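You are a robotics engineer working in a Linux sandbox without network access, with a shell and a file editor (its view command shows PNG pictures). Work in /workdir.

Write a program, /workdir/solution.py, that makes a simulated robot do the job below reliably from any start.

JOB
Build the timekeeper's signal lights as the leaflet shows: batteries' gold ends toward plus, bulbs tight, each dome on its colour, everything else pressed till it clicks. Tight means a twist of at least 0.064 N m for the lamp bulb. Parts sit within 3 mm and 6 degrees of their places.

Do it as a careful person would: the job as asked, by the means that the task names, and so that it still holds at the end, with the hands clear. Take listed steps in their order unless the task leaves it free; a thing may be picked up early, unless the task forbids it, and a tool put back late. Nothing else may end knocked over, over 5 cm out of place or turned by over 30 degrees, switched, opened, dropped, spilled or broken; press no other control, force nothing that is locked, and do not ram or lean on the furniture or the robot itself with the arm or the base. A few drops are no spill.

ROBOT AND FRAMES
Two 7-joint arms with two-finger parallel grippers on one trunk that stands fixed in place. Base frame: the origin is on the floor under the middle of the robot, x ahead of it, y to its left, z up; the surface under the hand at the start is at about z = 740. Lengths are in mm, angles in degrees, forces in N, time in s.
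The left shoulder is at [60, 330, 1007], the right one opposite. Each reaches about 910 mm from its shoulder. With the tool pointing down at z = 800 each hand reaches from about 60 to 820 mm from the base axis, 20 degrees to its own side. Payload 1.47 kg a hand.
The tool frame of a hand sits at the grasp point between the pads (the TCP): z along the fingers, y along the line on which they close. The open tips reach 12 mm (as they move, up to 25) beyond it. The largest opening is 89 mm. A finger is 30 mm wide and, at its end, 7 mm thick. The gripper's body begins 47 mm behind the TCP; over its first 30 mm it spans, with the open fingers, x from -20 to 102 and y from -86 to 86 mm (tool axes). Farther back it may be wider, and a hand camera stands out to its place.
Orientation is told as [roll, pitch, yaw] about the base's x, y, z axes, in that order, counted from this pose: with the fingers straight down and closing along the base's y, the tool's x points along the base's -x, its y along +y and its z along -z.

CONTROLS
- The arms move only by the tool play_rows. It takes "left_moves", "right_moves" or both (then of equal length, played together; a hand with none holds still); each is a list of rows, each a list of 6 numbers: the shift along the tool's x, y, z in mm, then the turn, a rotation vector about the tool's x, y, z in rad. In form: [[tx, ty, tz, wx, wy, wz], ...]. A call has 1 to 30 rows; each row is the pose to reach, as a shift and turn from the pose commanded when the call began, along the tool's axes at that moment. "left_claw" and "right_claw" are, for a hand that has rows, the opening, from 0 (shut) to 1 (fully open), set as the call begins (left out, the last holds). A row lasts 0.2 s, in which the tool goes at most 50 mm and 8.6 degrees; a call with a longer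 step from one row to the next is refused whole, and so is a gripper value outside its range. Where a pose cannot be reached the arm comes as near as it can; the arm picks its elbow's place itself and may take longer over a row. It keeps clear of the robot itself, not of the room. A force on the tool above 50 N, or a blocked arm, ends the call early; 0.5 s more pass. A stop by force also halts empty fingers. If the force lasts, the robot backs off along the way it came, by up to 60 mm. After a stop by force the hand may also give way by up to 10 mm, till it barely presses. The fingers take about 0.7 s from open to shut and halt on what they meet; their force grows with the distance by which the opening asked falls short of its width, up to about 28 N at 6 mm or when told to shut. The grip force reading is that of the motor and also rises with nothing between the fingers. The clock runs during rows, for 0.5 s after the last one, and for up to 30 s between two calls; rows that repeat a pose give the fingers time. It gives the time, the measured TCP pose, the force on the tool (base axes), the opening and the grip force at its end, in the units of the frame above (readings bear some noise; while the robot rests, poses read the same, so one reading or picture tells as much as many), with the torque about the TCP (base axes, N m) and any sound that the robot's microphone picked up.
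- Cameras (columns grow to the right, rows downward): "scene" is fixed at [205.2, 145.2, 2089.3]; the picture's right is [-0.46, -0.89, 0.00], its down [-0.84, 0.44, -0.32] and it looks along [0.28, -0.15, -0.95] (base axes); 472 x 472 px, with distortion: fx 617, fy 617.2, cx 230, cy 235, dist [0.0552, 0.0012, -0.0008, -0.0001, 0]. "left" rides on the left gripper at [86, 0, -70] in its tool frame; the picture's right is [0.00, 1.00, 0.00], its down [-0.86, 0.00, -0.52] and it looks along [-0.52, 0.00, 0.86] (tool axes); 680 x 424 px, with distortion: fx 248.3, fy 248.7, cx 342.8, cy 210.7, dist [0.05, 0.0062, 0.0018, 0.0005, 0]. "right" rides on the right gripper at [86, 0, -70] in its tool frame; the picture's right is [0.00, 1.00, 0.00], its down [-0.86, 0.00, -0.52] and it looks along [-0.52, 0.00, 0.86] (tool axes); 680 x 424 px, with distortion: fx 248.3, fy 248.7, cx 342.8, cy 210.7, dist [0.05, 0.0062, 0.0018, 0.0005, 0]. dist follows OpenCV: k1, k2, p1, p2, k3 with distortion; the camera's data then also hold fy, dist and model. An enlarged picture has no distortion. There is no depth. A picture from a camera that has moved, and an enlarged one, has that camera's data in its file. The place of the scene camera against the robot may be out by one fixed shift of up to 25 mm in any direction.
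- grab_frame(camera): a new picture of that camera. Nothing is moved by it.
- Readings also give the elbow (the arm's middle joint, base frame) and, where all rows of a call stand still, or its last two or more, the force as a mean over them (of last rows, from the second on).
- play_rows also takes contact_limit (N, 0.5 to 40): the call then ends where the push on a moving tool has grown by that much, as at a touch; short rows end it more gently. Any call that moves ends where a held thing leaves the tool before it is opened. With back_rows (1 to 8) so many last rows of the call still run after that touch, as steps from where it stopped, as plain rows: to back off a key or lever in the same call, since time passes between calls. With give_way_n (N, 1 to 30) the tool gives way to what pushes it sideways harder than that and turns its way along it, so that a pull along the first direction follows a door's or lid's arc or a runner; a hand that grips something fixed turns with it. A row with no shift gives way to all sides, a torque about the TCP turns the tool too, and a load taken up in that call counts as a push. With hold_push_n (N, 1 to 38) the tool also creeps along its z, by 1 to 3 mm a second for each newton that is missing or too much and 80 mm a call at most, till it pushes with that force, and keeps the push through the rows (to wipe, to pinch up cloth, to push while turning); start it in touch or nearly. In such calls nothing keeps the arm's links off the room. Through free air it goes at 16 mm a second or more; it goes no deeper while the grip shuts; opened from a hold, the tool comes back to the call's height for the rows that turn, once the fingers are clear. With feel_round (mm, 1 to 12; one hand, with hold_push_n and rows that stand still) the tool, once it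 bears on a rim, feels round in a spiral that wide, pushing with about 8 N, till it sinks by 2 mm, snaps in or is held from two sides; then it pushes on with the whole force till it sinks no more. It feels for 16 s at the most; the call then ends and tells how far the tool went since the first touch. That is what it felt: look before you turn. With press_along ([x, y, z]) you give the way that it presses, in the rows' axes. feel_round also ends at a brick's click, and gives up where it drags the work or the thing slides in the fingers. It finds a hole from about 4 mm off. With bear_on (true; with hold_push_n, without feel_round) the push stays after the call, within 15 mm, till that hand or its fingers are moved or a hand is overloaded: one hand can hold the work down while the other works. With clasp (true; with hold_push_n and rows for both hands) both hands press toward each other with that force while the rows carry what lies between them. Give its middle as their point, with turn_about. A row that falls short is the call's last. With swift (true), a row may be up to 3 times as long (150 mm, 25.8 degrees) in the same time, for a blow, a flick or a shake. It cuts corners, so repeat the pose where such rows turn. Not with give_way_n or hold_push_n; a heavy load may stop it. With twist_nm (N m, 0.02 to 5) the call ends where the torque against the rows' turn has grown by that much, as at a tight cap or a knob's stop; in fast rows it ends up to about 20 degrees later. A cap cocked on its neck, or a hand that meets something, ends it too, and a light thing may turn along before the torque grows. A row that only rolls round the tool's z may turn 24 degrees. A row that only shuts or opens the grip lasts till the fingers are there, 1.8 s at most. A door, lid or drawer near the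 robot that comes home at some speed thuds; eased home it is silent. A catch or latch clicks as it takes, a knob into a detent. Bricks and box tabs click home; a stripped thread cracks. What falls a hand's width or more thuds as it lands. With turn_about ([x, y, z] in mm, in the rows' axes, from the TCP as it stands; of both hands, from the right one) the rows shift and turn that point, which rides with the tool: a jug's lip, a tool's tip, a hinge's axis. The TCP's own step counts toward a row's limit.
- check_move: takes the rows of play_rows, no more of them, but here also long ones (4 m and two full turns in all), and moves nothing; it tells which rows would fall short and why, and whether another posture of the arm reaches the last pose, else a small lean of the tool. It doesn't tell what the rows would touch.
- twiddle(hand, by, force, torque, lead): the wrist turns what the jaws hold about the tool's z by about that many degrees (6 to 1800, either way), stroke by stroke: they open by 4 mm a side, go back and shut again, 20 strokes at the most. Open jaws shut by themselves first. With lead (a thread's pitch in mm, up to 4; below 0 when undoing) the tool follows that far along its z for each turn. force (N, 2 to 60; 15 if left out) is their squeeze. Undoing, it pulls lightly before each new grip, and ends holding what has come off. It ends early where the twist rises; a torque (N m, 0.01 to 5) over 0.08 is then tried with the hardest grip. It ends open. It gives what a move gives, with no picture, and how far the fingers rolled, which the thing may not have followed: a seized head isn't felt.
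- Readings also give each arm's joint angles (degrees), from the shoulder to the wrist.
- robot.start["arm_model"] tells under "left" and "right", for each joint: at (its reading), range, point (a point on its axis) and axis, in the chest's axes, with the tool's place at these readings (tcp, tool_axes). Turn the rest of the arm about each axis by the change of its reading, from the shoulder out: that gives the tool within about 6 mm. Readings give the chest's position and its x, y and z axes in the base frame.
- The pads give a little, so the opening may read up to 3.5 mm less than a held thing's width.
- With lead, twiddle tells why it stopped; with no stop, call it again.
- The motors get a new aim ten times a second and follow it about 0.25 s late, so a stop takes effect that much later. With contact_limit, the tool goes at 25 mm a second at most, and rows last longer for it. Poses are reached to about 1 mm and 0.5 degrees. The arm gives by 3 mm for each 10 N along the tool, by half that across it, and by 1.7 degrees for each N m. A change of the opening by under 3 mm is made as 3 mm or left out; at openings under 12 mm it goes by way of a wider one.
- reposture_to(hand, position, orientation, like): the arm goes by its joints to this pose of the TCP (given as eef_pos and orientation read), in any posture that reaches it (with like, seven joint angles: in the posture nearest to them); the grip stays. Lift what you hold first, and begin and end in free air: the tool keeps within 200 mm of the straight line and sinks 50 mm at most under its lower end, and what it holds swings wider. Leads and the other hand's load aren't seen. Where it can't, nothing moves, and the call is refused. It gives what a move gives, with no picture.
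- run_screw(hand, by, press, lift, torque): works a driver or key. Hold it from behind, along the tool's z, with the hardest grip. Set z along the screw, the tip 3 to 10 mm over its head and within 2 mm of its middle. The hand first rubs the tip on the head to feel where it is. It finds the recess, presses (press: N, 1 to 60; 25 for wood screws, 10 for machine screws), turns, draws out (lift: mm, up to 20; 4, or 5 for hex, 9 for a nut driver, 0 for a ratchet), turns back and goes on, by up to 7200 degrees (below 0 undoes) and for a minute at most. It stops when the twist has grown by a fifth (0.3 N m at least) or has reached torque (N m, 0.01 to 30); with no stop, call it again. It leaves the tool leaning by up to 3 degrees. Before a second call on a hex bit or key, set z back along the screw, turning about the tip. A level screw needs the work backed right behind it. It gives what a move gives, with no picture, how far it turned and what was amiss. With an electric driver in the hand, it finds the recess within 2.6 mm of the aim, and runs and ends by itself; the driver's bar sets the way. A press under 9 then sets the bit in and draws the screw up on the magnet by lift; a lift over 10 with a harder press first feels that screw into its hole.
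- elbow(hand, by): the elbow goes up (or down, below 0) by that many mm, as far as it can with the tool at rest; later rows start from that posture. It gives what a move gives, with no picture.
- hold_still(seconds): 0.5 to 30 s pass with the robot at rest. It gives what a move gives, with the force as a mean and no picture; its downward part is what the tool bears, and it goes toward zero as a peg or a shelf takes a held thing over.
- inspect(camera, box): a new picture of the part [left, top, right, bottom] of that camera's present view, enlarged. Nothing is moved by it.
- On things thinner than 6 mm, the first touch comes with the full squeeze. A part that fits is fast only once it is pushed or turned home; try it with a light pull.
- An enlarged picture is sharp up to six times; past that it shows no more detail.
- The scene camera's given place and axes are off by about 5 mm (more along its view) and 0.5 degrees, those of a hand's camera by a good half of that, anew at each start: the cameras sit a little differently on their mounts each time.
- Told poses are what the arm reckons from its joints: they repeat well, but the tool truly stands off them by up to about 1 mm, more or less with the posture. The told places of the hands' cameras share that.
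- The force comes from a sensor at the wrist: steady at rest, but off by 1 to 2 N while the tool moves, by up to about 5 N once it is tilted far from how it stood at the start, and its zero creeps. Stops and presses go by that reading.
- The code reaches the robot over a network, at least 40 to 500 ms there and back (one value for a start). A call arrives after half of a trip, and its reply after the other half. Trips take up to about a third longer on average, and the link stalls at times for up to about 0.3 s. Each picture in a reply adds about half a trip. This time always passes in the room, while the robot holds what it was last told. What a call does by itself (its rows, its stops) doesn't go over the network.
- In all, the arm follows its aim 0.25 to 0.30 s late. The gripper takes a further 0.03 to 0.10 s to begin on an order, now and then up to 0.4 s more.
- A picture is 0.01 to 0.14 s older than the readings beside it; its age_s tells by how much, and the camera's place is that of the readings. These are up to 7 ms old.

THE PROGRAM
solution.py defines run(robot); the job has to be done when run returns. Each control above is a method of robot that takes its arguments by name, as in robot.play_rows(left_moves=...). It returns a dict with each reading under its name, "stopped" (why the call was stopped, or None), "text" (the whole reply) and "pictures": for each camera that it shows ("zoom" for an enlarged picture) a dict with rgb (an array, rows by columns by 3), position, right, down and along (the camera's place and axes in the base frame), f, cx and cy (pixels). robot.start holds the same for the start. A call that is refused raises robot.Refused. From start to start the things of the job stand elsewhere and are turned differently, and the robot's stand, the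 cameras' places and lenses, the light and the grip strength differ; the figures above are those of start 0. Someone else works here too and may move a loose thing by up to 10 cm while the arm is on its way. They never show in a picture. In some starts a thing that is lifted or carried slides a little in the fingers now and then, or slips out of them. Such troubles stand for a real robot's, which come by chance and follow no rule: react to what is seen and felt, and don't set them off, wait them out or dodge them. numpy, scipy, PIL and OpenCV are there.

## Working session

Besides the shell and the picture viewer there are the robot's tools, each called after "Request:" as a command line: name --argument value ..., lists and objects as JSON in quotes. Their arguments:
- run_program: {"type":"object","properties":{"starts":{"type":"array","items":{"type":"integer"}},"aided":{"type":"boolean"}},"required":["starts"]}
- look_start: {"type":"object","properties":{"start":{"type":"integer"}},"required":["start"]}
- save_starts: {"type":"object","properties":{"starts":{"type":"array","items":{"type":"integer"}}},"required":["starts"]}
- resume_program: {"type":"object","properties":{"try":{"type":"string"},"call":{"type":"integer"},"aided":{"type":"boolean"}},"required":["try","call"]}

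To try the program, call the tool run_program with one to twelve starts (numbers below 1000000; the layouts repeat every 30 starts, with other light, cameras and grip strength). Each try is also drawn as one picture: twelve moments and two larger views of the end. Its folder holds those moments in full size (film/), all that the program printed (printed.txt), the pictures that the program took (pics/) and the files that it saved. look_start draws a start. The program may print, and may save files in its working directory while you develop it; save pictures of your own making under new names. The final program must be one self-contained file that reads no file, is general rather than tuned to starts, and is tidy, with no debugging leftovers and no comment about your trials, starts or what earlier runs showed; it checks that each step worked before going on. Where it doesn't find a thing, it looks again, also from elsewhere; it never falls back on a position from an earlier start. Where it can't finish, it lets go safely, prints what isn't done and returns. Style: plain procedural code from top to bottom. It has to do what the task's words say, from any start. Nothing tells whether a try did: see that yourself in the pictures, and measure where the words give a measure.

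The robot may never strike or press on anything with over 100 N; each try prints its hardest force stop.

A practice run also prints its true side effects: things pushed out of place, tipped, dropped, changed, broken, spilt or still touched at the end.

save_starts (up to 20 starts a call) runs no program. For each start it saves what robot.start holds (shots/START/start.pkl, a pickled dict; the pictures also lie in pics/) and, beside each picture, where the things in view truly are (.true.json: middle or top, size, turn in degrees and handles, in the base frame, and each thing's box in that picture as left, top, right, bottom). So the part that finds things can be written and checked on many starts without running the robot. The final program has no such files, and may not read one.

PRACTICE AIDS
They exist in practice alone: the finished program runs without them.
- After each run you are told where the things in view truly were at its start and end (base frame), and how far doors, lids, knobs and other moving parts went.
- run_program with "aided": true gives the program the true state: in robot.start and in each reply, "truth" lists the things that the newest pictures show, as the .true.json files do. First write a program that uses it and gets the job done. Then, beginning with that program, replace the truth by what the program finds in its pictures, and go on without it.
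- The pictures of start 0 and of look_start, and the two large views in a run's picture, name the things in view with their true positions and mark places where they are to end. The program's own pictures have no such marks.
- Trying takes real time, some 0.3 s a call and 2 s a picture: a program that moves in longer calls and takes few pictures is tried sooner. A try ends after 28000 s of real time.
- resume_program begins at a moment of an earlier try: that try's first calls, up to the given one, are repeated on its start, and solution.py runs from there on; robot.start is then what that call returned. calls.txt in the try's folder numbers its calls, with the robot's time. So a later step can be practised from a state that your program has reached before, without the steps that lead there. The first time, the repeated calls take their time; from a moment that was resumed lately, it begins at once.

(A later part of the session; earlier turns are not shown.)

```bash
cd /workdir && cat src/30_motion.py
```

```text
# ---------------------------------------------------------------- moving

def call(control, **arguments):
    reply = getattr(link["robot"], control)(**arguments)
    reading.update({name: value for name, value in reply.items() if name.startswith(HANDS)})
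    heard = str(reply.get("heard") or "")
    world["clicks"] += "snap" in heard or "click" in heard
    return reply


def tool_pose(hand):
    axes = Rotation.from_euler("xyz", reading[hand + "_orientation"], degrees=True).as_matrix() @ FINGERS_DOWN
    return np.array(reading[hand + "_eef_pos"], float), axes


def is_at(hand, pose, within=3.0):
    p, R = tool_pose(hand)
    return np.linalg.norm(p - pose[0]) < within and rotation_between(R, pose[1]) < within


def play(hand, poses, opening=None, **options):
    """Plays tool poses as rows and keeps track of the commanded pose. Tells why it stopped, or None."""
    back = invert(aim[hand])
    rows = [np.r_[p, Rotation.from_matrix(R).as_rotvec()].tolist() for p, R in (compose(back, x) for x in poses)]
    if opening is not None:
        options[hand + "_claw"] = float(np.clip(opening / FULL_OPENING, 0, 1))
    reply = call("play_rows", **{hand + "_moves": rows}, **options)
    aim[hand] = poses[-1]
    if reply["stopped"] or "hold_push_n" in options or "out of reach" in reply["text"]:
        aim[hand] = tool_pose(hand)
    return reply["stopped"]


def move(hand, pose, step=40.0, rest=1, **options):
    """Moves the tool in a straight line."""
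    p, R = aim[hand]
    spin = Rotation.from_matrix(R.T @ pose[1]).as_rotvec()
    count = math.ceil(max(min(np.linalg.norm(pose[0] - p) / step, 24), math.degrees(np.linalg.norm(spin)) / 7, 1))
    poses = [(p + (pose[0] - p) * s, R @ Rotation.from_rotvec(spin * s).as_matrix())
             for s in np.arange(1, count + 1) / count]
    return play(hand, poses + poses[-1:] * rest, **options)


def set_opening(hand, opening):
    if abs(opening - reading[hand + "_opening"]) > 2:
        play(hand, [aim[hand]] * 3, opening)


def reposture(hand, pose, joints):
    """Goes to a pose by the joints. Tells whether the robot found a way."""
    angles = Rotation.from_matrix(pose[1] @ FINGERS_DOWN).as_euler("xyz", degrees=True)
    try:
        reply = call("reposture_to", hand=hand, position=pose[0].tolist(), orientation=angles.tolist(),
                     like=joints.tolist())
    except link["robot"].Refused:
        return False
    aim[hand] = pose
    if reply["stopped"] or not is_at(hand, pose, 10):
        aim[hand] = tool_pose(hand)
        raise Setback("the arm stopped on its way: %s" % reply["stopped"])
    return True


def route(hand, goal, goal_joints):
    """Three legs of joint angles (up, across, down), no higher than it takes to keep clear of what stands about."""
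    ends = [tool_pose(hand), goal]
    blocks, points = obstacles(), riding_points(hand)
    stops = [np.array(reading[hand + "_joint angles"], float)] * 2 + [goal_joints] * 2
    best = -np.inf, None
    for height in (0, 860, 900, 950, 1000, 1050, 1100):
        for via, (p, R) in enumerate(ends, 1):
            if height > p[2]:
                inward = (arm[hand]["points"][0] - p) * [1, 1, 0]
                pull = np.clip(np.linalg.norm(inward) - 640, 0, 0.35 * (height - p[2]))
                above = p + UP * (height - p[2]) + unit(inward) * pull
                (higher,), (cost,) = inverse(hand, above[None], R[None], stops[via])
                higher[6] = np.clip(stops[via][6] + (higher[6] - stops[via][6] + 180) % 360 - 180, -172, 172)
                if np.abs(higher - stops[via]).max() < (70 if np.isfinite(cost) else 25):
                    stops[via] = higher
        legs = [np.linspace(a, b, int(np.abs(b - a).max() * 2) + 1) for a, b in zip(stops, stops[1:])]
        gaps = []
        for leg in legs:
            joints = np.vstack([leg[::4], leg[-1]])
            p, R, _, _ = forward(hand, joints)
            gaps.append(np.minimum(clearance(p, R, points, blocks), forearm_clearance(hand, joints, blocks)))
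            if leg is legs[1]:
                over_table = clearance(p, R, points, [])
        spare = min(gaps[0].min() - min(gaps[0][0] - 3, 20), gaps[1].min() - 26, over_table.min() - 66,
                    gaps[2].min() - np.clip(gaps[2][-1] - 3, 0, 20))
        if spare > best[0] and min(gaps[1].min(), gaps[2].min(), gaps[0].min() - min(gaps[0][0] - 3, 0)) > 0:
            best = spare, legs
        if spare >= 0:
            break
    if best[1] is None:
        raise Setback("no free way leads there")
    return best[1]


def follow(hand, poses):
    """Plays a dense path of tool poses as rows."""
    rows = [aim[hand]]
    for pose, following in zip(poses, poses[1:]):
        if np.linalg.norm(following[0] - rows[-1][0]) > 25 or rotation_between(following[1], rows[-1][1]) > 7.5:
            rows.append(pose)
    if play(hand, rows[1:] + poses[-1:] * 2) or not is_at(hand, poses[-1], 10):
        aim[hand] = tool_pose(hand)
        raise Setback("the arm fell short on its way")


def glide(hand, leg, end=None):
    """Goes along a path of joint angles: by the joints, in pieces if need be, or else by rows."""
    p, R, _, _ = forward(hand, leg)
    poses = list(zip(p, R))[:-1] + [end or (p[-1], R[-1])]
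    off_line = np.linalg.norm(np.cross(p - p[0], unit(p[-1] - p[0])), axis=1).max()
    if off_line < 150 and p[:, 2].min() > min(p[0, 2], p[-1, 2]) - 35 and reposture(hand, poses[-1], leg[-1]):
        return
    if len(leg) < 60:
        follow(hand, poses)
    else:
        glide(hand, leg[:len(leg) // 2 + 1])
        glide(hand, leg[len(leg) // 2:], end)


def travel(hand, goal):
    """Takes the tool through free air to a pose, with the other arm out of the way."""
    if link["working"] not in (None, hand):
        park(link["working"])
    link.update(working=hand, goal=(hand, goal))
    joints, cost = inverse(hand, goal[0][None], goal[1][None])
    if not np.isfinite(cost[0]):
        raise Setback("a pose is out of reach")
    if not is_at(hand, aim[hand], 1.5):
        aim[hand] = tool_pose(hand)
    legs = [leg for leg in route(hand, goal, joints[0]) if len(leg) > 2]
    for leg in legs:
        glide(hand, leg, goal if leg is legs[-1] else None)
    if aim[hand] is not goal or not is_at(hand, goal, 1.0):
        move(hand, goal)


def travel_above(hand, pose, highest, lowest):
    """Takes the tool above a pose, as high as the arm's reach allows between these two heights."""
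    heights = np.linspace(highest, lowest, 4)
    _, costs = inverse(hand, pose[0] + heights[:, None] * UP, np.tile(pose[1], (4, 1, 1)))
    travel(hand, raised(pose, heights[np.isfinite(costs).argmax()]))


def park(hand):
    link["working"] = hand
    travel(hand, (PARKING * [1, SIDE[hand], 1], tilted(60 * SIDE[hand], 0)))
    link["working"] = None
```

```bash
cd /workdir && ls runs/052_start2071 runs/052_start2071/film | head -60; sed -n 88,118p runs/052_start2071/calls.txt | cut -c1-260; ls runs/*2071* -d
```

```text
runs/052_start2071:
calls.txt
film
film.png
log.txt
pics
printed.txt
solution.py
state0.pkl
state1.pkl
state10.pkl
state11.pkl
state12.pkl
state2.pkl
state3.pkl
state4.pkl
state5.pkl
state6.pkl
state7.pkl
state8.pkl
state9.pkl
v0004.pkl
v0006.pkl
v0008.pkl
v0011.pkl
v0013.pkl
v0016.pkl
v0018.pkl
v0021.pkl
v0023.pkl
v0030.pkl
v0032.pkl
v0034.pkl
v0036.pkl
v0040.pkl
v0047.pkl
v0048.pkl
v0050.pkl
v0051.pkl
v0058.pkl
v0059.pkl
v0066.pkl
v0074.pkl
v0082.pkl
v0089.pkl
v0093.pkl
v0106.pkl
v0108.pkl
v0110.pkl
v0113.pkl
v0115.pkl
v0117.pkl
v0119.pkl
v0126.pkl
v0133.pkl
v0134.pkl
v0136.pkl
v0137.pkl
v0144.pkl
v0145.pkl
88 200.1 s reposture_to
89 200.6 s inspect
90 202.8 s play_rows
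91 207.6 s reposture_to
92 208.9 s reposture_to
93 209.4 s inspect
94 211.1 s play_rows
95 214.1 s play_rows
96 216.1 s play_rows
97 218.3 s play_rows
98 219.7 s reposture_to
99 222.9 s reposture_to
100 224.4 s play_rows
101 225.6 s reposture_to
102 227.5 s reposture_to
103 230.3 s reposture_to
104 232.4 s play_rows
105 235.0 s reposture_to
106 235.4 s inspect
107 237.3 s reposture_to
108 237.7 s inspect
109 239.9 s reposture_to
110 240.4 s inspect
111 243.9 s reposture_to
112 246.5 s reposture_to
113 246.8 s inspect
114 248.9 s reposture_to
115 249.3 s inspect
116 251.4 s reposture_to
117 251.7 s inspect
118 268.9 s reposture_to
runs/051_start2071
runs/052_start2071
```

```bash
cd /workdir && cat src/10_core.py && cat src/70_find.py | sed -n 1,260p
```

```text
"""Builds the timekeeper's signal lights in the order of the leaflet.

The hand cameras survey the table and are calibrated on the case's coloured rings. Each part is then
found by fitting its outline, taken with a planned grip, checked in the hand and put in its seat.
Lengths are in mm, angles in degrees and forces in N.
"""
import itertools
import math

import cv2
import numpy as np
from scipy.optimize import least_squares
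from scipy.spatial.transform import Rotation

HANDS = ("left", "right")
UP = np.array([0.0, 0.0, 1.0])
FINGERS_DOWN = np.diag([-1.0, 1.0, -1.0])
CAMERA_AT = np.array([86.0, 0.0, -70.0])
CAMERA_PITCH = 31.1
FULL_OPENING = 88.7
TABLE = 740.0
DECK = TABLE + 38.0
SIDE = {"left": 1, "right": -1}
PARKING = np.array([230.0, 620.0, 1030.0])

link = {}       # the robot
reading = {}    # its newest readings
aim = {}        # per hand, the pose last commanded
arm = {}        # per hand, the arm's joints with all angles at zero
mount = {}      # per hand, the correction of its camera's place
balance = {}    # per hand, the gains that take out its camera's colour cast
held = {}       # per hand, the part that it holds and that part's pose in the tool's frame
world = dict(parts=[], blocks=[], leaflet=[], case=None, clicks=0, stale=False, mishaps=[], mirages=[])


class Setback(Exception):
    """A step did not work out and may be tried again."""


# ---------------------------------------------------------------- geometry

def turn(axis, degrees):
    return Rotation.from_rotvec(np.multiply.outer(np.radians(degrees), np.asarray(axis, float))).as_matrix()


def unit(v):
    return v / np.maximum(np.linalg.norm(v, axis=-1, keepdims=True), 1e-9)


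def heading_of(v):
    return math.degrees(math.atan2(v[1], v[0]))


def angle_between(a, b):
    return np.degrees(np.arccos(np.clip(np.sum(unit(a) * unit(b), axis=-1), -1, 1)))


def rotation_between(A, B):
    return math.degrees(Rotation.from_matrix(A.T @ B).magnitude())


def tilted(heading, tilt):
    """Tool axes with the camera's side toward that heading and raised by that tilt."""
    return turn(UP, heading) @ turn([0, -1, 0], tilt) @ np.diag([1.0, -1.0, -1.0])


def compose(a, b):
    """Poses are pairs of a place and axes; b is given in the frame of a."""
    return a[0] + a[1] @ b[0], a[1] @ b[1]


def invert(a):
    return -a[1].T @ a[0], a[1].T


def place(pose, points):
    return pose[0] + np.asarray(points, float) @ pose[1].T


def raised(pose, height):
    return pose[0] + UP * height, pose[1]


# ---------------------------------------------------------------- kinematics

def read_arm(hand, start):
    model = start["arm_model"][hand]
    points, axes = np.array(model["point"], float), unit(np.array(model["axis"], float))
    tcp, tool = np.array(model["tcp"], float), np.array(model["tool_axes"], float).T
    for j in range(7):
        back = turn(axes[j], -model["at"][j])
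        points[j + 1:] = (points[j + 1:] - points[j]) @ back.T + points[j]
        axes[j + 1:] = axes[j + 1:] @ back.T
        tcp, tool = back @ (tcp - points[j]) + points[j], back @ tool
    chest = np.array(start["chest position"], float), np.array(start["chest axes"], float).T
    axes = axes @ chest[1].T
    low, high = np.array(model["range"], float).T + [[6], [-6]]
    low[3] = 26
    arm[hand] = dict(points=place(chest, points), axes=axes, tool=compose(chest, (tcp, tool)), low=low, high=high,
                     skew=np.array([np.cross(np.eye(3), a) for a in axes]))


def forward(hand, joints):
    """For rows of joint angles: the tool's places and axes, and the joints' places and axes."""
    model, angles = arm[hand], np.radians(joints)
    R, t = np.tile(np.eye(3), (len(angles), 1, 1)), np.zeros((len(angles), 3))
    points, axes = np.empty((2, len(angles), 7, 3))
    for j, skew in enumerate(model["skew"]):
        points[:, j], axes[:, j] = R @ model["points"][j] + t, R @ model["axes"][j]
        angle = angles[:, j, None, None]
        R = R @ (np.eye(3) + np.sin(angle) * skew + (1 - np.cos(angle)) * (skew @ skew))
        t = points[:, j] - R @ model["points"][j]
    return R @ model["tool"][0] + t, R @ model["tool"][1], points, axes


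def inverse(hand, p, R, like=None):
    """Joint angles for rows of tool poses, with the elbow up, and a cost that is infinite out of reach."""
    model = arm[hand]
    wrist = p - 200 * R[:, :, 2] - model["points"][0]
    joints = np.tile([0.0, 20, 0, 90, 0, 60, 0], (len(p), 1))
    joints[:, 0] = np.degrees(np.arctan2(wrist[:, 1], wrist[:, 0])) * model["axes"][0][2]
    if like is not None:
        joints[:, :6] = like[:6]
    for step in range(36):
        at, axes, points, spins = forward(hand, joints)
        error = np.hstack([(p - at) / 300, R[:, :, 2] - axes[:, :, 2]])
        J = np.concatenate([np.cross(spins, at[:, None] - points) / 300, np.cross(spins, axes[:, None, :, 2])], 2)
        J = J[:, :6].transpose(0, 2, 1)
        drift = -np.radians(joints[:, :6]) * [0, 0, 0.4, 0, 0.25, 0] * (step < 24 and like is None)
        damped = J @ J.transpose(0, 2, 1) + (2e-3 if step < 24 else 2e-4) * np.eye(6)
        rest = np.linalg.solve(damped, error[:, :, None] - J @ drift[:, :, None])
        change = drift + (J.transpose(0, 2, 1) @ rest)[:, :, 0]
        change *= np.minimum(1, 0.35 / np.maximum(np.abs(change).max(1, keepdims=True), 1e-9))
        joints[:, :6] = np.clip(joints[:, :6] + np.degrees(change), model["low"][:6], model["high"][:6])
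    at, axes, _, spins = forward(hand, joints)
    joints[:, 6] = np.degrees(np.arctan2(np.sum(np.cross(axes[:, :, 0], R[:, :, 0]) * spins[:, 6], 1),
                                         np.sum(axes[:, :, 0] * R[:, :, 0], 1)))
    miss = np.linalg.norm(p - at, axis=1) + 3 * angle_between(axes[:, :, 2], R[:, :, 2])
    size = np.abs(joints)
    cost = (np.maximum(45 - joints[:, 3], 0) * 0.6 + np.maximum(joints[:, 3] - 148, 0) * 1.5
            + np.maximum(size[:, 6] - 130, 0) * 0.4 + np.maximum(size[:, 4] - 45, 0) * 0.3 + size[:, 2] * 0.1)
    from_other = np.linalg.norm(p[:, :2] - PARKING[:2] * [1, -SIDE[hand]], axis=1)
    from_shoulder = np.linalg.norm(wrist + [0, 2 * model["points"][0][1], 0], axis=1)
    cost += np.maximum(500 - from_other, 0) * 0.1 + np.maximum(380 - from_shoulder, 0) * 0.1
    for other, (place_then, axes_then) in world["mishaps"]:
        alike = (np.linalg.norm(p - place_then, axis=1) < 130) & (np.sum(R * axes_then, (1, 2)) > 2.75)
        cost += 10 * alike * (other == hand)
    usable = ((miss < 0.7) & (size[:, 6] < model["high"][6]) & (size[:, 4] < 110) & (joints[:, 3] < 166)
              & (from_other > 280) & (from_shoulder > 280))
    return joints, np.where(usable, cost, np.inf)


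# ---------------------------------------------------------------- finding the parts

ON_TABLE = (20, 20, 0.3, 0.3, 0.3, 20)
PROPPED = (20, 20, 4, 6, 6, 20)


def resting(spot, heading, rest):
    """The pose of a part that rests with its top leaning toward a heading."""
    return np.r_[spot[:2], TABLE + rest[2]], turn(UP, heading) @ turn([0, 1, 0], rest[0]) @ turn(UP, rest[1])


def headings_of(kind, rest, step):
    """The headings that make a difference to a resting part."""
    return range(0, 360 if rest[0] % 180 else 180 if kind == "cover" else 1, step)


def is_over_case(spot, margin=0.0):
    return bool((np.abs(place(invert(world["case"]), spot)[:2]) < np.array([130, 78]) + margin).all())


def end_for_end(pose):
    return pose[0], pose[1] @ turn([1, 0, 0], 180)


def near_rim(view, pose):
    """A reflector's rim on the camera's side; that of its underside is a little narrower."""
    return [lathe((8, 20.5) if facing(view, pose) > 0 else (-8, 19.5))]


def fit_rim(view, pose):
    return fit_outline([view], pose, near_rim(view, pose), "metal", ON_TABLE, (2.5, 1.5, 1.2))


def hollow_shows(view, kind, pose):
    """The share of the hollow's edge that the picture shows where it would be with that pose."""
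    colour, any_edge = ("none", 0.09) if kind == "reflector" else ("shade", 0.0)
    _, on_edge, seen = fit_outline([view], pose, [KINDS[kind]["hollow"]], colour, (0.6,) * 6, (1.3, 1.1),
                                   any_edge=any_edge)
    return on_edge if seen > 0.6 else np.nan


def is_reversed(view, kind, pose):
    """Whether the picture shows that a part's ends are the other way round."""
    toward = facing(view, pose)
    if kind == "battery":
        golden = likeness(view, "amber") - likeness(view, "red")
        top, bottom = (sample(golden, project(view, place(pose, lathe((end * 17, 9), (end * 20, 9))))).mean()
                       for end in (1, -1))
        return top * (toward > -0.8) < bottom * (toward < 0.8)
    if kind == "reflector" and abs(toward) > 0.975:
        return fit_rim(view, end_for_end(pose))[1] > fit_rim(view, pose)[1] + 0.2
    if "hollow" not in KINDS[kind] or abs(toward) < 0.35:
        return False
    return hollow_shows(view, kind, end_for_end(pose)) > 0.42 if toward > 0 else hollow_shows(view, kind, pose) < 0.22


def blobs_of(view, colour):
    """The patches of that colour, with their glints and holes filled, whole and parted at their necks.

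    Gives for each its mask, and a mask of where the picture can speak against a part that makes the patch.
    """
    pale, per_mm = colour in ("white", "grey"), view["f"] / (view["pose"][0][2] - TABLE)
    mask = likeness(view, colour) > (0.8 if pale else 0.5)
    if colour == "white":
        mask |= (likeness(view, "grey") > 0.35) & (likeness(view, "table") < 0.2)     # white in the shade
    mask = (mask * unhidden(view)).astype(np.uint8)
    glint = int((3 if pale else 6) * per_mm) | 1
    mask = cv2.morphologyEx(mask, cv2.MORPH_OPEN, np.ones((3, 3)))
    mask = cv2.morphologyEx(mask, cv2.MORPH_CLOSE, cv2.getStructuringElement(cv2.MORPH_ELLIPSE, (glint, glint)))
    for contour in cv2.findContours(mask, cv2.RETR_EXTERNAL, cv2.CHAIN_APPROX_SIMPLE)[0]:
        if cv2.contourArea(contour) < 150:
            continue
        blob = cv2.drawContours(np.zeros_like(mask), [contour], -1, 1, -1)
        yield blob.astype(np.float32), unhidden(view)
        depth = cv2.distanceTransform(blob, cv2.DIST_L2, 5) / per_mm
        owners = max((cv2.distanceTransformWithLabels((depth < neck).astype(np.uint8), cv2.DIST_L2, 5)[1]
                      for neck in (10, 12.5, 15, 18)), key=np.max)
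        for owner in range(1, owners.max() + 1) if owners.max() > 1 else ():
            yield (blob * (owners == owner)).astype(np.float32), unhidden(view) * (blob * (owners != owner) == 0)


def overlap(shape, blob):
    common = float(np.vdot(shape, blob))
    return common / (shape.sum() + blob.sum() - common)


def middle_of(mask):
    moments = cv2.moments(mask)
    return np.array([moments["m10"], moments["m01"]]) / max(moments["m00"], 1)


def body_points(kind, pose):
    return place(pose, np.vstack(KINDS[kind]["body"]))


def is_beside_something(kind, pose, margin=4):
    """Whether a part is so near to something else that it may be propped up by it."""
    others = [other for other in obstacles() if np.linalg.norm(other[0] - pose[0]) > 20]
    return distance_to(pose[0][None], others, 0)[0] < max(KINDS[kind]["half"]) + margin


def explain_blob(view, blob, telling, kind, colour):
    """The resting part that best accounts for a patch: its score and its pose."""
    def scored(pose, pieces, freedom):
        pose, on_edge, seen = fit_outline([view], pose, pieces, colour, freedom)
        return on_edge * overlap(silhouette(view, pose, pieces) * telling, blob) * ramp(seen, 0.4, 0.9), pose, pieces

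    best, middle = (0.0, None, None), middle_of(blob)
    for rest in KINDS[kind]["rests"] + KINDS[kind].get("propped", []):
        rough = resting(on_level(view, middle, TABLE + rest[2]), 0, rest)
        if rest not in KINDS[kind]["rests"] and not is_beside_something(kind, rough, 20):
            continue
        for pieces in outlines_of(kind, view, rough):
            spot = on_level(view, middle, place(rough, np.vstack(pieces).mean(0))[2])
            if not 0.4 < silhouette(view, resting(spot, 0, rest), pieces).sum() / blob.sum() < 2.2:
                continue
            guesses = []
            for heading in headings_of(kind, rest, 12):
                p, R = resting(spot, heading, rest)
                p += spot - on_level(view, middle_of(silhouette(view, (p, R), pieces) * telling), spot[2])
                guesses.append((overlap(silhouette(view, (p, R), pieces) * telling, blob), heading, (p, R)))
            for share, _, pose in sorted(guesses, reverse=True)[:3]:
                if share > 0.5:
                    score, *fit = scored(pose, pieces, ON_TABLE)
                    score *= 1 if rest is KINDS[kind]["rests"][0] else 0.9
                    best = max(best, (score, *fit), key=lambda fit: fit[0])
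    score, pose, pieces = best
    if 0.1 < score < 0.6 and is_beside_something(kind, pose):
        better, propped, _ = scored(pose, pieces, PROPPED)
        if better > score + 0.15 and body_points(kind, propped)[:, 2].min() > TABLE - 3:
            score, pose = better - 0.15, propped
    return score, end_for_end(pose) if score >= 0.3 and is_reversed(view, kind, pose) else pose


def find_reflectors(view):
    """Reflectors mirror the table, so they are found by their round rims. Gives scores and poses."""
    likeness(view, "metal")
    tones, height = view["tones"], TABLE + 16
    field, usable = 0, cv2.erode(charted(view, 1.0, height), np.ones((3, 3))) > 0.99
    for tone, enough in ((tones["light"], 0.05), (tones["redness"] + tones["blueness"], 0.03)):
        slope = np.gradient(charted(view, cv2.GaussianBlur(tone, (0, 0), view["f"] / 500), height))
        slope = slope[0] + 1j * slope[1]
        field = field + slope ** 2 / (np.abs(slope) ** 2 + enough ** 2) * usable / 2
    across, along = np.mgrid[-40:41:2, -40:41:2]
    kernel = ring_kernel(19, 22) * np.exp(2j * np.arctan2(along, across))
    score = cv2.filter2D(field.real, -1, kernel.real) + cv2.filter2D(field.imag, -1, kernel.imag)
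    found = []
    for cell in np.argwhere((score == cv2.dilate(score, np.ones((15, 15)))) & (score > 0.14)):
        upright = resting(CHART[tuple(cell)], 0, (0, 0, 8))
        pose, on_edge, seen = max(fit_rim(view, upright), fit_rim(view, end_for_end(upright)),
                                  key=lambda fit: fit[1] - 0.2 * (fit[0][1][2, 2] < 0))
        floor = project(view, pose[0] + lathe((-8, 2), (-8, 5), (-8, 8)))
        wall = project(view, pose[0] + lathe((2, 15), (5, 17)))
        painted = sum(sample(likeness(view, colour), pixels).mean()
                      for colour, pixels in (("red and gold", floor), ("wood", floor), ("green", wall), ("blue", wall)))
        found.append((on_edge * seen * ramp(-painted, -0.6, -0.2) * ramp(score[tuple(cell)], 0, 0.3), pose))
    return [fit for fit in found if fit[0] > 0.48]


def tipped_guesses(view, field, middle):
    """For every lean of a reflector: how well its edges can match a field of edges near a pixel, and its pose then."""
    body = KINDS["reflector"]["body"]
    per_mm = view["f"] / (view["pose"][0][2] - TABLE - 20)
    shifts = lattice(range(-12, 13), range(-12, 13), [0])[:, :2] * per_mm
    for tilt in (10, 25, 38, 51, 64, 77, 90):
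        rest = tilt, 0, 20.5 * math.sin(math.radians(tilt)) + 8 * math.cos(math.radians(tilt))
        for heading in range(0, 360, 15 if tilt > 30 else 45):
            pose = resting(on_level(view, middle, TABLE + rest[2]), heading, rest)
            outlines = [outline(view, pose, pieces, 32) for pieces in (body, near_rim(view, pose))]
            points, normals = map(np.vstack, zip(*outlines))
            doubled = (normals @ [1, 1j]) ** 2
            seen = sample(field, project(view, place(pose, points)) + shifts[:, None])
            match = seen[..., 0] @ doubled.real + seen[..., 1] @ doubled.imag
            yield match.max() / len(points), (on_level(view, middle + shifts[match.argmax()], pose[0][2]), pose[1])


def find_tipped_reflectors(view, flat_ones):
    """Reflectors that lean or stand on their rims, found near grey patches by their edges. Gives scores and poses."""
    body, found = KINDS["reflector"]["body"], []
    down, across = np.gradient(cv2.GaussianBlur(view["rgb"].astype(np.float32), (0, 0), 1), axis=(0, 1))
    field = np.dstack([(across ** 2 - down ** 2).sum(2), (2 * across * down).sum(2)])
    field /= (across ** 2 + down ** 2).sum(2, keepdims=True) + 9
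    field = cv2.GaussianBlur(field, (0, 0), 0.6 * view["f"] / (view["pose"][0][2] - TABLE))
    for blob, _ in blobs_of(view, "grey"):
        spot = on_level(view, middle_of(blob), TABLE + 16)
        if (any(score > 0.85 and np.linalg.norm(pose[0] - spot) < 25 for score, pose in flat_ones)
                or not 0.2 < blob.sum() / max(silhouette(view, (spot, np.eye(3)), body).sum(), 1) < 1.2):
            continue
        fits = []
        for _, pose in sorted(tipped_guesses(view, field, middle_of(blob)), key=lambda guess: -guess[0])[:5]:
            pose, on_edge, seen = fit_outline([view], pose, body, "metal", (4, 4, 2, 3, 3, 5), (3, 2, 1.5, 1.2),
                                              any_edge=MIRRORED_EDGE)
            _, on_rim, _ = fit_outline([view], pose, near_rim(view, pose), "none", (0.5,) * 6, (1.3,), any_edge=0.2)
            within = np.vdot(silhouette(view, pose, body), blob) / blob.sum()
            fits.append((on_edge * on_rim * ramp(within, 0.7, 0.95) * ramp(seen, 0.4, 0.9), pose))
        score, pose = max(fits, key=lambda fit: fit[0])
        if abs(pose[1][2, 2]) < 0.95:
            found.append((score, end_for_end(pose) if is_reversed(view, "reflector", pose) else pose))
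    return found


def sight(view, sorts, tipped_too=True):
    """The parts of these kinds and colours that a picture shows resting on the table, each with a score."""
    found = []
    for kind, colour in sorts:
        if kind == "reflector":
            fits = find_reflectors(view)
            fits += find_tipped_reflectors(view, fits) if tipped_too else []
        else:
            fits = [explain_blob(view, *blob, kind, colour) for blob in blobs_of(view, colour)]
        for score, pose in fits:
            if score < 0.3 or is_over_case(pose[0]):
                continue
            shape = silhouette(view, pose, KINDS[kind]["body"])
            band = (cv2.dilate(shape, np.ones((15, 15))) - cv2.dilate(shape, np.ones((5, 5)))) * unhidden(view)
            ground = np.vdot(band, likeness(view, "table") + likeness(view, "wood")) / band.sum()
            if ground > 0.25:
                found.append(dict(kind=kind, colour=colour, pose=pose, score=score))
    return sorted(found, key=lambda part: -part["score"])


def agreed(sightings):
    """Merges sightings from several pictures, the best supported first, one for each place."""
    for part in sightings:
        part["support"] = sum(other["score"] ** 2 for other in sightings
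                              if (other["kind"], other["colour"]) == (part["kind"], part["colour"])
                              and np.linalg.norm(other["pose"][0] - part["pose"][0]) < 9)
    merged = []
    for part in sorted(sightings, key=lambda part: -part["support"] - part["score"]):
        if all(np.linalg.norm((other["pose"][0] - part["pose"][0])[:2]) > 24 for other in merged):
            merged.append(part)
    return merged


def patches(mask, close, clear):
    """Outlines in mm of the patches of a chart, with gaps and specks of these sizes taken out."""
    mask = cv2.morphologyEx(mask.astype(np.uint8), cv2.MORPH_CLOSE, np.ones((close // 2 | 1,) * 2))
    mask = cv2.morphologyEx(mask, cv2.MORPH_OPEN, np.ones((clear // 2 | 1,) * 2))
    return [CHART[contour[:, 0, 1], contour[:, 0, 0]].astype(np.float32)
            for contour in cv2.findContours(mask, cv2.RETR_EXTERNAL, cv2.CHAIN_APPROX_NONE)[0]]


def find_obstacles(views):
    """Charts the bare table and notes what else stands on it: wooden holders and cloth."""
    def share(colour, height):
        return (sum(charted(view, likeness(view, colour), height) for view in views)
                / np.maximum(sum(charted(view, 1.0, height) for view in views), 0.5))

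    def standing(patch, height):
        middle, size, angle = cv2.minAreaRect(patch)
        return block((np.r_[middle, TABLE + height / 2], turn(UP, angle)), np.r_[np.add(size, 4), height] / 2)

    world["bare"] = np.max([charted(view, likeness(view, "table"), TABLE) for view in views], 0) > 0.6
    world["blocks"] = []
    for patch in patches(share("wood", TABLE + 12) > 0.4, 16, 20):
        length = max(cv2.minAreaRect(patch)[1])
        if length < 220:
            world["blocks"].append(standing(patch, 20 if length > 145 else 10))
```

```bash
cd /workdir && cat runs/052_start2071/printed.txt | head -40; grep -n "^\s*9[0-9] \|^\s*10[0-5] " runs/052_start2071/log.txt | cut -c1-400 | head -30; head -c 1500 runs/052_start2071/log.txt; cat dev/hook.py
```

```text
[1/99] Setback: the arm stopped on its way: stopped (left hand): the held thing left the tool; the commanded pose is now the measured one
[12/539] end clock 1250 real 1334
  #1 4s park/travel repo r [ 229.4 -620.1 1030. ] F[-0.5 -0.1  0.1] op 88.9   J-60,-28,0,133,0,74,0
  #2 8s park/travel repo l [ 229.8  619.7 1029.9] F[ 0.2 -0.1  0. ] op 88.9   J-60,-28,0,133,0,74,0
  #3 11s survey/travel repo r [ 356.2 -230.1 1069.4] F[-0.4 -0.9  0.3] op 88.9   J18,-45,3,142,-3,68,21
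  #5 13s survey/travel repo r [ 526.9 -230.8 1069.2] F[-0.5 -0.9  0.2] op 88.9   J15,-12,-1,118,-4,59,15
  #7 16s survey/travel repo r [ 696.5 -230.5 1068.8] F[ 0.  -0.3  0.2] op 88.9   J12,21,-2,77,-1,65,10
  #9 19s park/travel repo r [ 230.6 -619.7 1030.2] F[-0.4  0.   0. ] op 88.9   J-60,-27,0,132,0,75,0
  #10 22s survey/travel repo l [ 356.5  229.1 1069.1] F[ 0.  -0.2 -0.2] op 88.9   J18,-45,3,142,-3,68,22
  #12 25s survey/travel repo l [ 527.2  229.7 1068.8] F[-0.1  0.  -0.2] op 88.9   J15,-12,-1,118,-4,58,15
  #14 27s survey/travel repo l [ 697.5  230.8 1069. ] F[0.1 0.  0. ] op 88.9   J11,21,-2,77,-1,65,10
  #15 29s survey/travel play l [ 697.   230.5 1068.8] F[ 0.2  0.  -0.1] op 88.9   J12,21,-2,78,-1,65,10
  CHART [('ref', [573.0, -413.0], 1.0), ('ref', [505.0, -322.0], 1.0), ('bat', [659.0, 123.0], 0.85), ('cap', [463.0, 175.0], 0.91), ('dom', [673.0, 339.0], 0.94), ('bul', [487.0, -168.0], 0.92), ('bul', [629.0, -280.0], 0.91), ('dom', [794.0, 16.0], 0.91), ('bul', [423.0, -329.0], 0.88), ('ref', [355.0, -168.0], 0.99), ('cov', [783.0, 190.0], 0.97), ('bat', [393.0, -4.0], 0.73), ('dom', [789.0, -288.0], 0.66)]
  #17 48s go_to_view/travel repo l [598.  -14.9 873.3] F

# ======================= dev hook (not part of the final program)
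import pickle, time, os, sys, copy, traceback
np.set_printoptions(precision=1, suppress=True, linewidth=200)
DEV = dict(n=0, truth=[], t0=time.time(), shots=[], step=0, clock=0)
_log = open('log.txt', 'w')
def LOG(*a):
    print(*a, file=_log, flush=True)
NAMES = {'battery': 'battery', 'cover': 'cover', 'cap': 'cap', 'reflector': 'reflector', 'bulb': 'bulb', 'dome': 'dome'}
def _true(part, pose):
    c = [t for t in DEV['truth'] if t['name'].split()[-1] == part['kind']]
    if not c: return None
    return min(c, key=lambda t: np.linalg.norm(pose[0] - t['centre']))
def _cmp(part, pose):
    t = _true(part, pose)
    return '' if t is None else 'est-true %s tilt %s' % (pose[0] - t['centre'], t.get('tilt'))
_call = call
def call(control, **a):
    who = [f.name for f in traceback.extract_stack()[:-1] if f.name[0] != '_' and f.name not in ('call', 'play', 'move', 'wrapped', 'run', 'carry_out', 'glide', 'reposture')][-2:]
    try:
        r = _call(control, **a)
    except link['robot'].Refused as e:
        LOG('  #%d+ %s REFUSED %s' % (DEV['n'], control, str(e)[:150]), a if control == 'reposture_to' else ''); raise
    DEV['n'] += 1
    if r.get('truth') is not None and r.get('pictures'): DEV['truth'] = r['truth']
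    DEV['clock'] = r.get('clock', DEV['clock'])
    if control != 'inspect':
        h = a.get('hand') or ('left' if 'left_moves' in a else 'right')
        extra = [l[:110] for l in r['text'].split('\n') if l.startswith(('heard', 'stopped', 'the ', 'fingers', 'strokes')) or 'reach' in l]
        opts = {k: v for k, v in a.items() if k in ('hold_push_n', 'contact_limit', 'feel_round')}
        if 'twist_nm' in a or 'holds_twist' in who: opts['T'] = reading[h + '_ft_torque']
        LOG('  #%d %.0fs %s %s %s %s F%s op %.1f %s %s J%s' % (DEV['n'], DEV['clock'], '/'.join(who), control[:4], h[0], np.array(reading[h + '_eef_pos']), np.array(reading[h + '_ft_force']), reading[h + '_opening'], opts or '', extra or '', ','.join('%d' % x for x in reading[h + '_joint angles'])))
        if 'thud' in r['text'] or 'crack' in r['text'] or 'passed its limit' in r['text']: print('  [%d] %s %s' % (DEV['n'], who[-1], extra))
    return r
def _bare(v):
    return dict({k: v[k] for k in ('hand', 'told', 'tool', 'opening', 'f', 'centre', 'pose')}, png=cv2.imencode('.png', v['rgb'])[1])
_enl = enlarged
def enlarged(hand, box):
    v = _enl(hand, box)
    who = [f.name for f in traceback.extract_stack()[:-1] if f.name not in ('wrapped', 'picture_of', 'part_picture')]
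    pickle.dump(dict(view=_bare(v), who=who[-1], by=who[-2], n=DEV['n'], truth=DEV['truth'], held=held, parts=world['parts'], case=world['case'], part=DEV.get('part'), step=DEV['step']), open('v%04d.pkl' % DEV['n'], 'wb'))
    return v
def _wrap(name, before=None, after=None):
    f = globals()[name]
    def wrapped(*a, **k):
        b = before(*a, **k) if before else None
        r = f(*a, **k)
        if after: after(r, b, *a, **k)
        return r
    globals()[name] = wrapped
def _fit_after(r, b, views, part, pose, freedom, **k):
    LOG('    fit %s %s d%s rot %.1f edge %.2f seen %.2f %s' % (traceback.extract_stack()[-3].name, part['kind'], (r[0][0] - pose[0]) @ k.get('axes', np.eye(3)), angle_between(r[0][1][:, 2], pose[1][:, 2]), r[1], r[2], _cmp(part, r[0])))
_wrap('fit_part', None, _fit_after)
def _case_after(r, b, views):
    t = [t for t in DEV['truth'] if t['name'] == 'signal case']
    LOG('    case ok=%s d%s dyaw %.2f' % (r, (world['case'][0] - b[0])[:2], heading_of(b[1].T @ world['case'][1][:, 0])), (world['case'][0] - t[0]['centre'])[:2] if t else '')
_wrap('update_case', lambda views: world['case'], _case_after)
def _plan_after(r, b, part, seat, relays=None):
    if relays is not None: LOG('  PLAN', part['kind'], part['pose'][0], 'cost %.0f' % r['cost'], r['hand'], 'to_seat', r['to_seat'], 'lean %.0f/%.0f' % (angle_between(r['take'][1][:, 2], -UP), angle_between(r['give'][1][:, 2], -UP)), r['goal'][0])
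_wrap('plan_transfer', None, _plan_after)
_wrap('height_over', None, lambda r, b, hand, goal: LOG('    height over %.1f' % r))
_wrap('locate', lambda part: DEV.update(part=part))
_wrap('locate_on_case', lambda part: DEV.update(part=part))
_wrap('find_fallen', None, lambda r, b, views, kind, colour: LOG('  FALLEN %s %.2f at %s tilt %.0f %s' % (kind, r[0], place(invert(world['case']), r[1][0]), angle_between(r[1][1][:, 2], UP), _cmp(dict(kind=kind), r[1]))))
_wrap('pluck', None, lambda r, b, part: print('pluck', part['kind'], r))
_wrap('drag_clear', lambda part: print('drag', part['kind']))
_wrap('check_in_seat', lambda hand, part: DEV.update(part=part))
_wrap('chart_table', None, lambda r, b, views: LOG('  CHART', [(p['kind'][:3], p['pose'][0][:2].round().tolist(), round(float(p['score']), 2)) for p in world['parts'] if not p['seat']]))
_wrap('calibrate', None, lambda r, b, views: LOG('  CAL', len(views), mount, {h: str(np.round(g * 100)) for h, g in balance.items()}))
def _step_before(kind, colour, spot):
    DEV['step'] = STEPS.index((kind, colour, spot))
    LOG('STEP', DEV['step'], kind, colour, 'call', DEV['n'], 'real %.0f' % (time.time() - DEV['t0']))
    pickle.dump(dict(world=world, held=held, aim=aim, arm=arm, mount=mount, balance=balance, reading=reading, working=link['working'], n=DEV['n'], lens={h: {k: link['lens'][h][k] for k in ('f', 'cx', 'cy', 'rgb')} for h in HANDS}), open('state%d.pkl' % DEV['step'], 'wb'))
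_wrap('carry_out', _step_before)
_print = print
def print(*a, **k):
    if 'file' not in k:
        _print('[%d/%d]' % (DEV['step'], DEV['n']), *a); _print('!!!', *a, file=_log, flush=True)
    else: _print(*a, **k)
_run = run
def run(robot):
    if 'RESUME' in globals():
        st = pickle.load(open('/workdir/runs/%s/state%d.pkl' % RESUME[:2], 'rb'))
        for k in ('world', 'held', 'aim', 'arm', 'mount', 'reading', 'balance'): globals()[k].update(st.get(k) or {h: np.ones(3, np.float32) for h in HANDS if k == 'balance'})
        link.update(robot=robot, lens=st['lens'], working=st['working'], goal=None); DEV['n'] = st['n']
        for step in STEPS[RESUME[1]:RESUME[2]]: carry_out(*step)
    else: _run(robot)
    print('end clock %.0f real %.0f' % (DEV['clock'], time.time() - DEV['t0']))
```

View /workdir/runs/052_start2071/film.png

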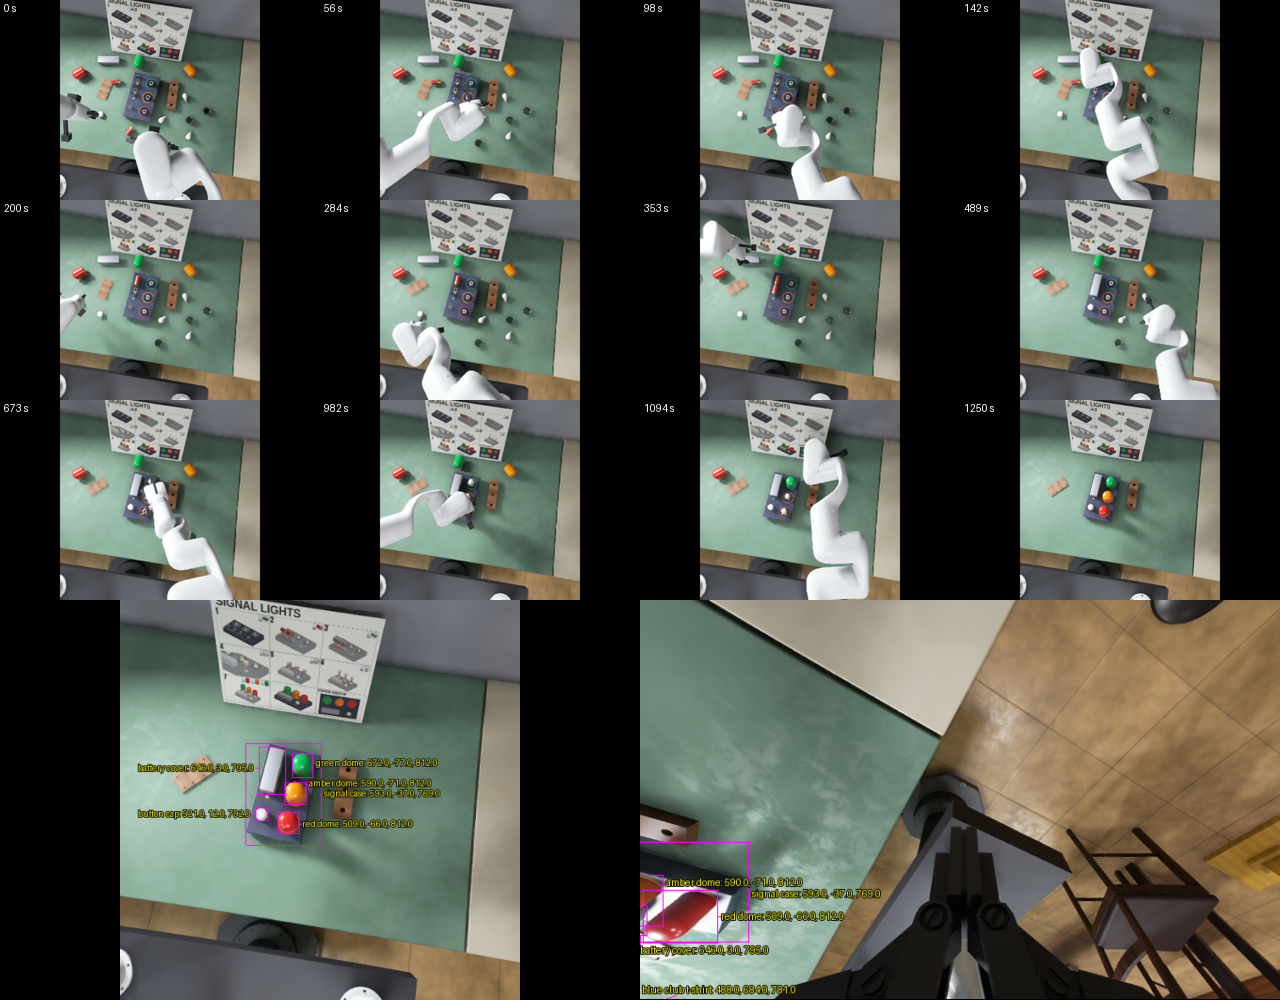

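```bash
cd /workdir && awk '/STEP 1 /,/STEP 2 /' runs/052_start2071/log.txt | cut -c1-260 | head -60; ls runs/052_start2071/film; ls runs/052_start2071/pics | head -50
```

```text
STEP 1 battery red and gold call 64 real 155
  #65 153s go_to_view/travel repo r [606.5  96.1 858.6] F[ 0.1 -0.8 -0.3] op 0.0   J39,37,-1,89,-3,34,11
    fit fit_loose battery d[-0.8 -0.3  0. ] rot 0.5 edge 0.89 seen 1.00 est-true [-0.5 -0.3 -2.1] tilt 7
    fit fit_loose battery d[-1.  -0.1  3. ] rot 4.7 edge 0.99 seen 1.00 est-true [-0.7 -0.   0.8] tilt 7
    fit fit_loose battery d[-0. -0.  0.] rot 0.1 edge 0.90 seen 1.00 est-true [-0.5 -0.3 -2.1] tilt 7
    fit fit_loose battery d[-0.2  0.3  3. ] rot 4.6 edge 0.98 seen 1.00 est-true [-0.7 -0.   0.8] tilt 7
  PLAN battery [656.5 125.7 752.9] cost 78 left to_seat False lean 0/0 [510.  320.  752.8]
  #67 160s close_in/set_opening play l [ 229.9  620.1 1029.8] F[-0.2 -0.1 -0.2] op 45.1   J-60,-28,0,133,0,74,0
  #68 162s park/travel repo r [ 584.  -434.8  984.9] F[-0.4 -0.5 -0.2] op 0.0   J-7,4,-3,110,-1,54,5
  #69 165s park/travel repo r [ 231. -620. 1030.] F[ 0.1 -0.1  0. ] op 0.0   J-60,-28,1,133,0,74,0
  #70 167s park/travel play r [ 229.8 -620.2 1030.2] F[-0.1 -0.1 -0.5] op 0.0   J-60,-28,0,133,0,74,0
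  #71 169s close_in/travel repo l [528.2 501.9 989.9] F[ 0.1 -0.2 -0.1] op 45.1   J-26,5,6,107,0,68,-26
  #72 171s close_in/travel repo l [656.5 125.  858.9] F[ 0.1  0.1 -0.7] op 45.1   J18,37,1,82,-1,60,-53
  #73 172s close_in/travel repo l [657.1 125.5 820.1] F[-0.1  0.1 -0.4] op 45.1   J17,40,1,84,-1,55,-53
    fit fit_loose battery d[0.1 0.1 0.3] rot 0.9 edge 0.59 seen 1.00 est-true [-0.3 -0.2 -1.8] tilt 7
    fit fit_loose battery d[0.1 0.6 2.4] rot 9.1 edge 0.90 seen 1.00 est-true [-0.4  0.3  0.3] tilt 7
    fit close_in battery d[0.3 0.  0.1] rot 0.1 edge 0.94 seen 1.00 est-true [-0.1  0.3  0.4] tilt 7
  #75 174s bring/take play l [656.1 123.6 812.4] F[-0.2 -0.3 -0.3] op 39.2   J23,44,-2,77,-7,62,-47
  #76 177s bring/take play l [657.  123.5 771.9] F[ 0.  -0.2 -0.2] op 39.2 {'contact_limit': 6}  J23,48,-2,78,-7,58,-46
  #77 179s bring/take play l [657.  123.5 772.2] F[-0.3 -0.1 -0.2] op 25.5   J23,48,-2,78,-7,58,-46
  #78 181s bring/take play l [657.1 123.9 822. ] F[-0.2 -0.3 -1.2] op 25.5   J22,44,-1,76,-7,64,-47
  #79 182s lay_down/travel repo l [657.2 123.6 859.9] F[ 0.  -0.2 -0.9] op 25.5   J22,41,-1,74,-7,68,-47
  #80 186s lay_down/travel repo l [510.  319.9 859.8] F[-0.2 -0.3 -0.9] op 25.5   J4,4,-3,130,0,44,91
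  #81 188s lay_down/travel repo l [510.2 320.  809.5] F[ 0.  -0.4 -1.2] op 25.5   J4,11,-3,132,1,36,90
    fit fit_in_hand battery d[-1.1  1.4  0.6] rot 0.8 edge 0.88 seen 1.00 est-true [ 0.6 -0.1 -0.1] tilt 3
    fit fit_in_hand battery d[-1.8  1.4 -2.5] rot 0.2 edge 0.86 seen 1.00 est-true [ 0.5 -0.7 -1.1] tilt 3
    fit fit_in_hand battery d[-0.2  0.7 -0.2] rot 0.1 edge 0.30 seen 1.00 est-true [-0.2  0.9 -7.4] tilt 3
    fit fit_in_hand battery d[-0.1  0.2 -0.2] rot 0.1 edge 0.28 seen 1.00 est-true [ -0.7   1.  -12.4] tilt 3
    fit fit_in_hand battery d[0.2 1.5 2. ] rot 0.4 edge 0.66 seen 1.00 est-true [0.7 1.3 2.4] tilt 3
    fit fit_in_hand battery d[-1.7  1.4  1.4] rot 9.4 edge 0.85 seen 1.00 est-true [ 0.5 -0.7 -0.9] tilt 3
    fit fit_in_hand battery d[-0.2  1.4 -0.8] rot 6.2 edge 0.88 seen 1.00 est-true [0.5 0.9 1.2] tilt 3
    fit fit_in_hand battery d[-0.3  1.3  0.6] rot 0.4 edge 0.43 seen 1.00 est-true [ 0.5  0.7 -0.2] tilt 3
    fit fit_in_hand battery d[1.1 1.1 0.1] rot 5.4 edge 0.58 seen 1.00 est-true [0.3 2.2 0.4] tilt 3
    fit fit_in_hand battery d[-3.7  1.2 -1.4] rot 4.0 edge 0.72 seen 1.00 est-true [ 0.3 -2.6 -4.2] tilt 3
    fit fit_in_hand battery d[-1.2  1.3 -3.7] rot 1.9 edge 0.69 seen 1.00 est-true [ 0.4 -0.1 -1.9] tilt 3
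  #83 190s bring/lay_down play l [508.9 321.3 780.8] F[ 0.  -0.3 -0.7] op 25.5   J4,14,-3,133,2,32,89
  #84 193s bring/lay_down play l [509.2 321.4 771. ] F[-0.2 -0.1  0. ] op 25.5 {'contact_limit': 4} ['stopped in row 11 (left hand): the force on the tool changed by as much as was asked; the commanded pose now l'] J4,16,-2,133,2,30,88
  #85 195s lay_down/let_go play l [509.2 321.4 771. ] F[-0.1 -0.1 -0.2] op 39.2   J4,16,-2,133,2,30,88
  #86 197s lay_down/let_go play l [508.4 321.3 816.4] F[-0.1 -0.1 -0.3] op 39.2   J4,9,-3,132,1,37,89
  #87 198s go_to_view/travel repo l [508.2 321.4 860.4] F[-0.2 -0.2 -0.5] op 39.2   J4,4,-3,130,1,44,90
  #88 200s go_to_view/travel repo l [480.5 269.  858.7] F[-0.1  0.1 -0.5] op 39.2   J12,-1,2,139,-29,40,97
    fit fit_loose battery d[-0.1  0.7 -0. ] rot 0.6 edge 1.00 seen 1.00 est-true [-0.1 -0.3 -0.2] tilt 0
    fit fit_loose battery d[ 0.   1.6 -0. ] rot 0.0 edge 1.00 seen 1.00 est-true [-0.1 -0.3 -0.2] tilt 0
  PLAN battery [509.9 320.7 752.8] cost 16 left to_seat True lean 0/0 [618.    5.3 793. ]
  #90 203s close_in/set_opening play l [480.9 269.3 858.6] F[ 0.   0.1 -0.3] op 45.1   J12,-1,2,139,-29,40,97
  #91 208s close_in/travel repo l [510.1 320.6 859.9] F[-0.3 -0.1 -0.2] op 45.1   J1,4,0,130,0,44,-89
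  #92 209s close_in/travel repo l [509.9 320.6 819.8] F[-0.2 -0.3  0. ] op 45.1   J1,9,0,132,0,38,-89
    fit fit_loose battery d[-0.4  0.2  0.5] rot 0.1 edge 0.89 seen 1.00 est-true [-0.5 -0.1  0.3] tilt 0
    fit close_in battery d[-0.4  0.2  0.1] rot 0.2 edge 0.98 seen 1.00 est-true [-0.8  0.1  0.4] tilt 0
  #94 211s bring/take play l [509.4 320.5 810. ] F[-0.1 -0.3 -0.1] op 39.2   J1,10,0,132,0,36,-89
  #95 214s bring/take play l [509.3 321.3 769.9] F[-0.3 -0.2  0. ] op 39.2 {'contact_limit': 6}  J1,16,0,133,0,30,-89
  #96 216s bring/take play l [509.4 321.3 770.2] F[-0.4 -0.2  0.1] op 25.2   J1,16,0,133,0,30,-89
  #97 218s bring/take play l [508.8 321.4 819.8] F[-0.3 -0.2 -1. ] op 25.2   J0,9,0,132,0,38,-89
  #98 220s travel_above/travel repo l [509.4 321.5 860.4] F[-0.2 -0.1 -1. ] op 25.2   J0,4,0,130,0,44,-89
  #99 223s travel_above/travel repo l [618.2  30.5 887.5] F[-1.2 -2.  -0.4] op 0.0  ['stopped (left hand): the held thing left the tool; the commanded pose is now the measured one'] J28,36,0,79,0,64,16
!!! Setback: the arm stopped on its way: stopped (left hand): the held thing left the tool; the commanded pose is now the measured one
  #100 224s <module>/recover play l [619.8  34.4 900.3] F[ 0.  -0.5 -0.4] op 0.0   J28,35,0,78,0,65,16
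  #101 226s park/travel repo l [619.5  34.7 948.8] F[ 0.1 -0.4 -0.3] op 0.0   J28,33,0,73,0,72,16
  #102 228s park/travel repo l [ 532.7  467.9 1031.4] F[-0.1 -0.1  0.1] op 0.0   J-13,2,-3,103,0,73,8
  #103 230s park/travel repo l [ 231.8  619.9 1030.6] F[-0.1 -0.1 -0.3] op 0.0   J-60,-27,0,132,0,74,0
00_0s.png
01_56s.png
02_98s.png
03_142s.png
04_200s.png
05_284s.png
06_353s.png
07_489s.png
08_673s.png
09_982s.png
10_1094s.png
11_1250s.png
000_left.json
000_left.png
000_right.json
000_right.png
000_scene.json
000_scene.png
005_zoom.json
005_zoom.png
008_zoom.json
008_zoom.png
010_zoom.json
010_zoom.png
014_zoom.json
014_zoom.png
017_zoom.json
017_zoom.png
020_zoom.json
020_zoom.png
023_zoom.json
023_zoom.png
026_zoom.json
026_zoom.png
029_zoom.json
029_zoom.png
038_zoom.json
038_zoom.png
040_zoom.json
040_zoom.png
043_zoom.json
043_zoom.png
046_zoom.json
046_zoom.png
051_zoom.json
051_zoom.png
060_zoom.json
060_zoom.png
061_zoom.json
061_zoom.png
063_zoom.json
063_zoom.png
064_zoom.json
064_zoom.png
073_zoom.json
073_zoom.png
074_zoom.json
074_zoom.png
083_zoom.json
083_zoom.png
093_zoom.json
093_zoom.png
```

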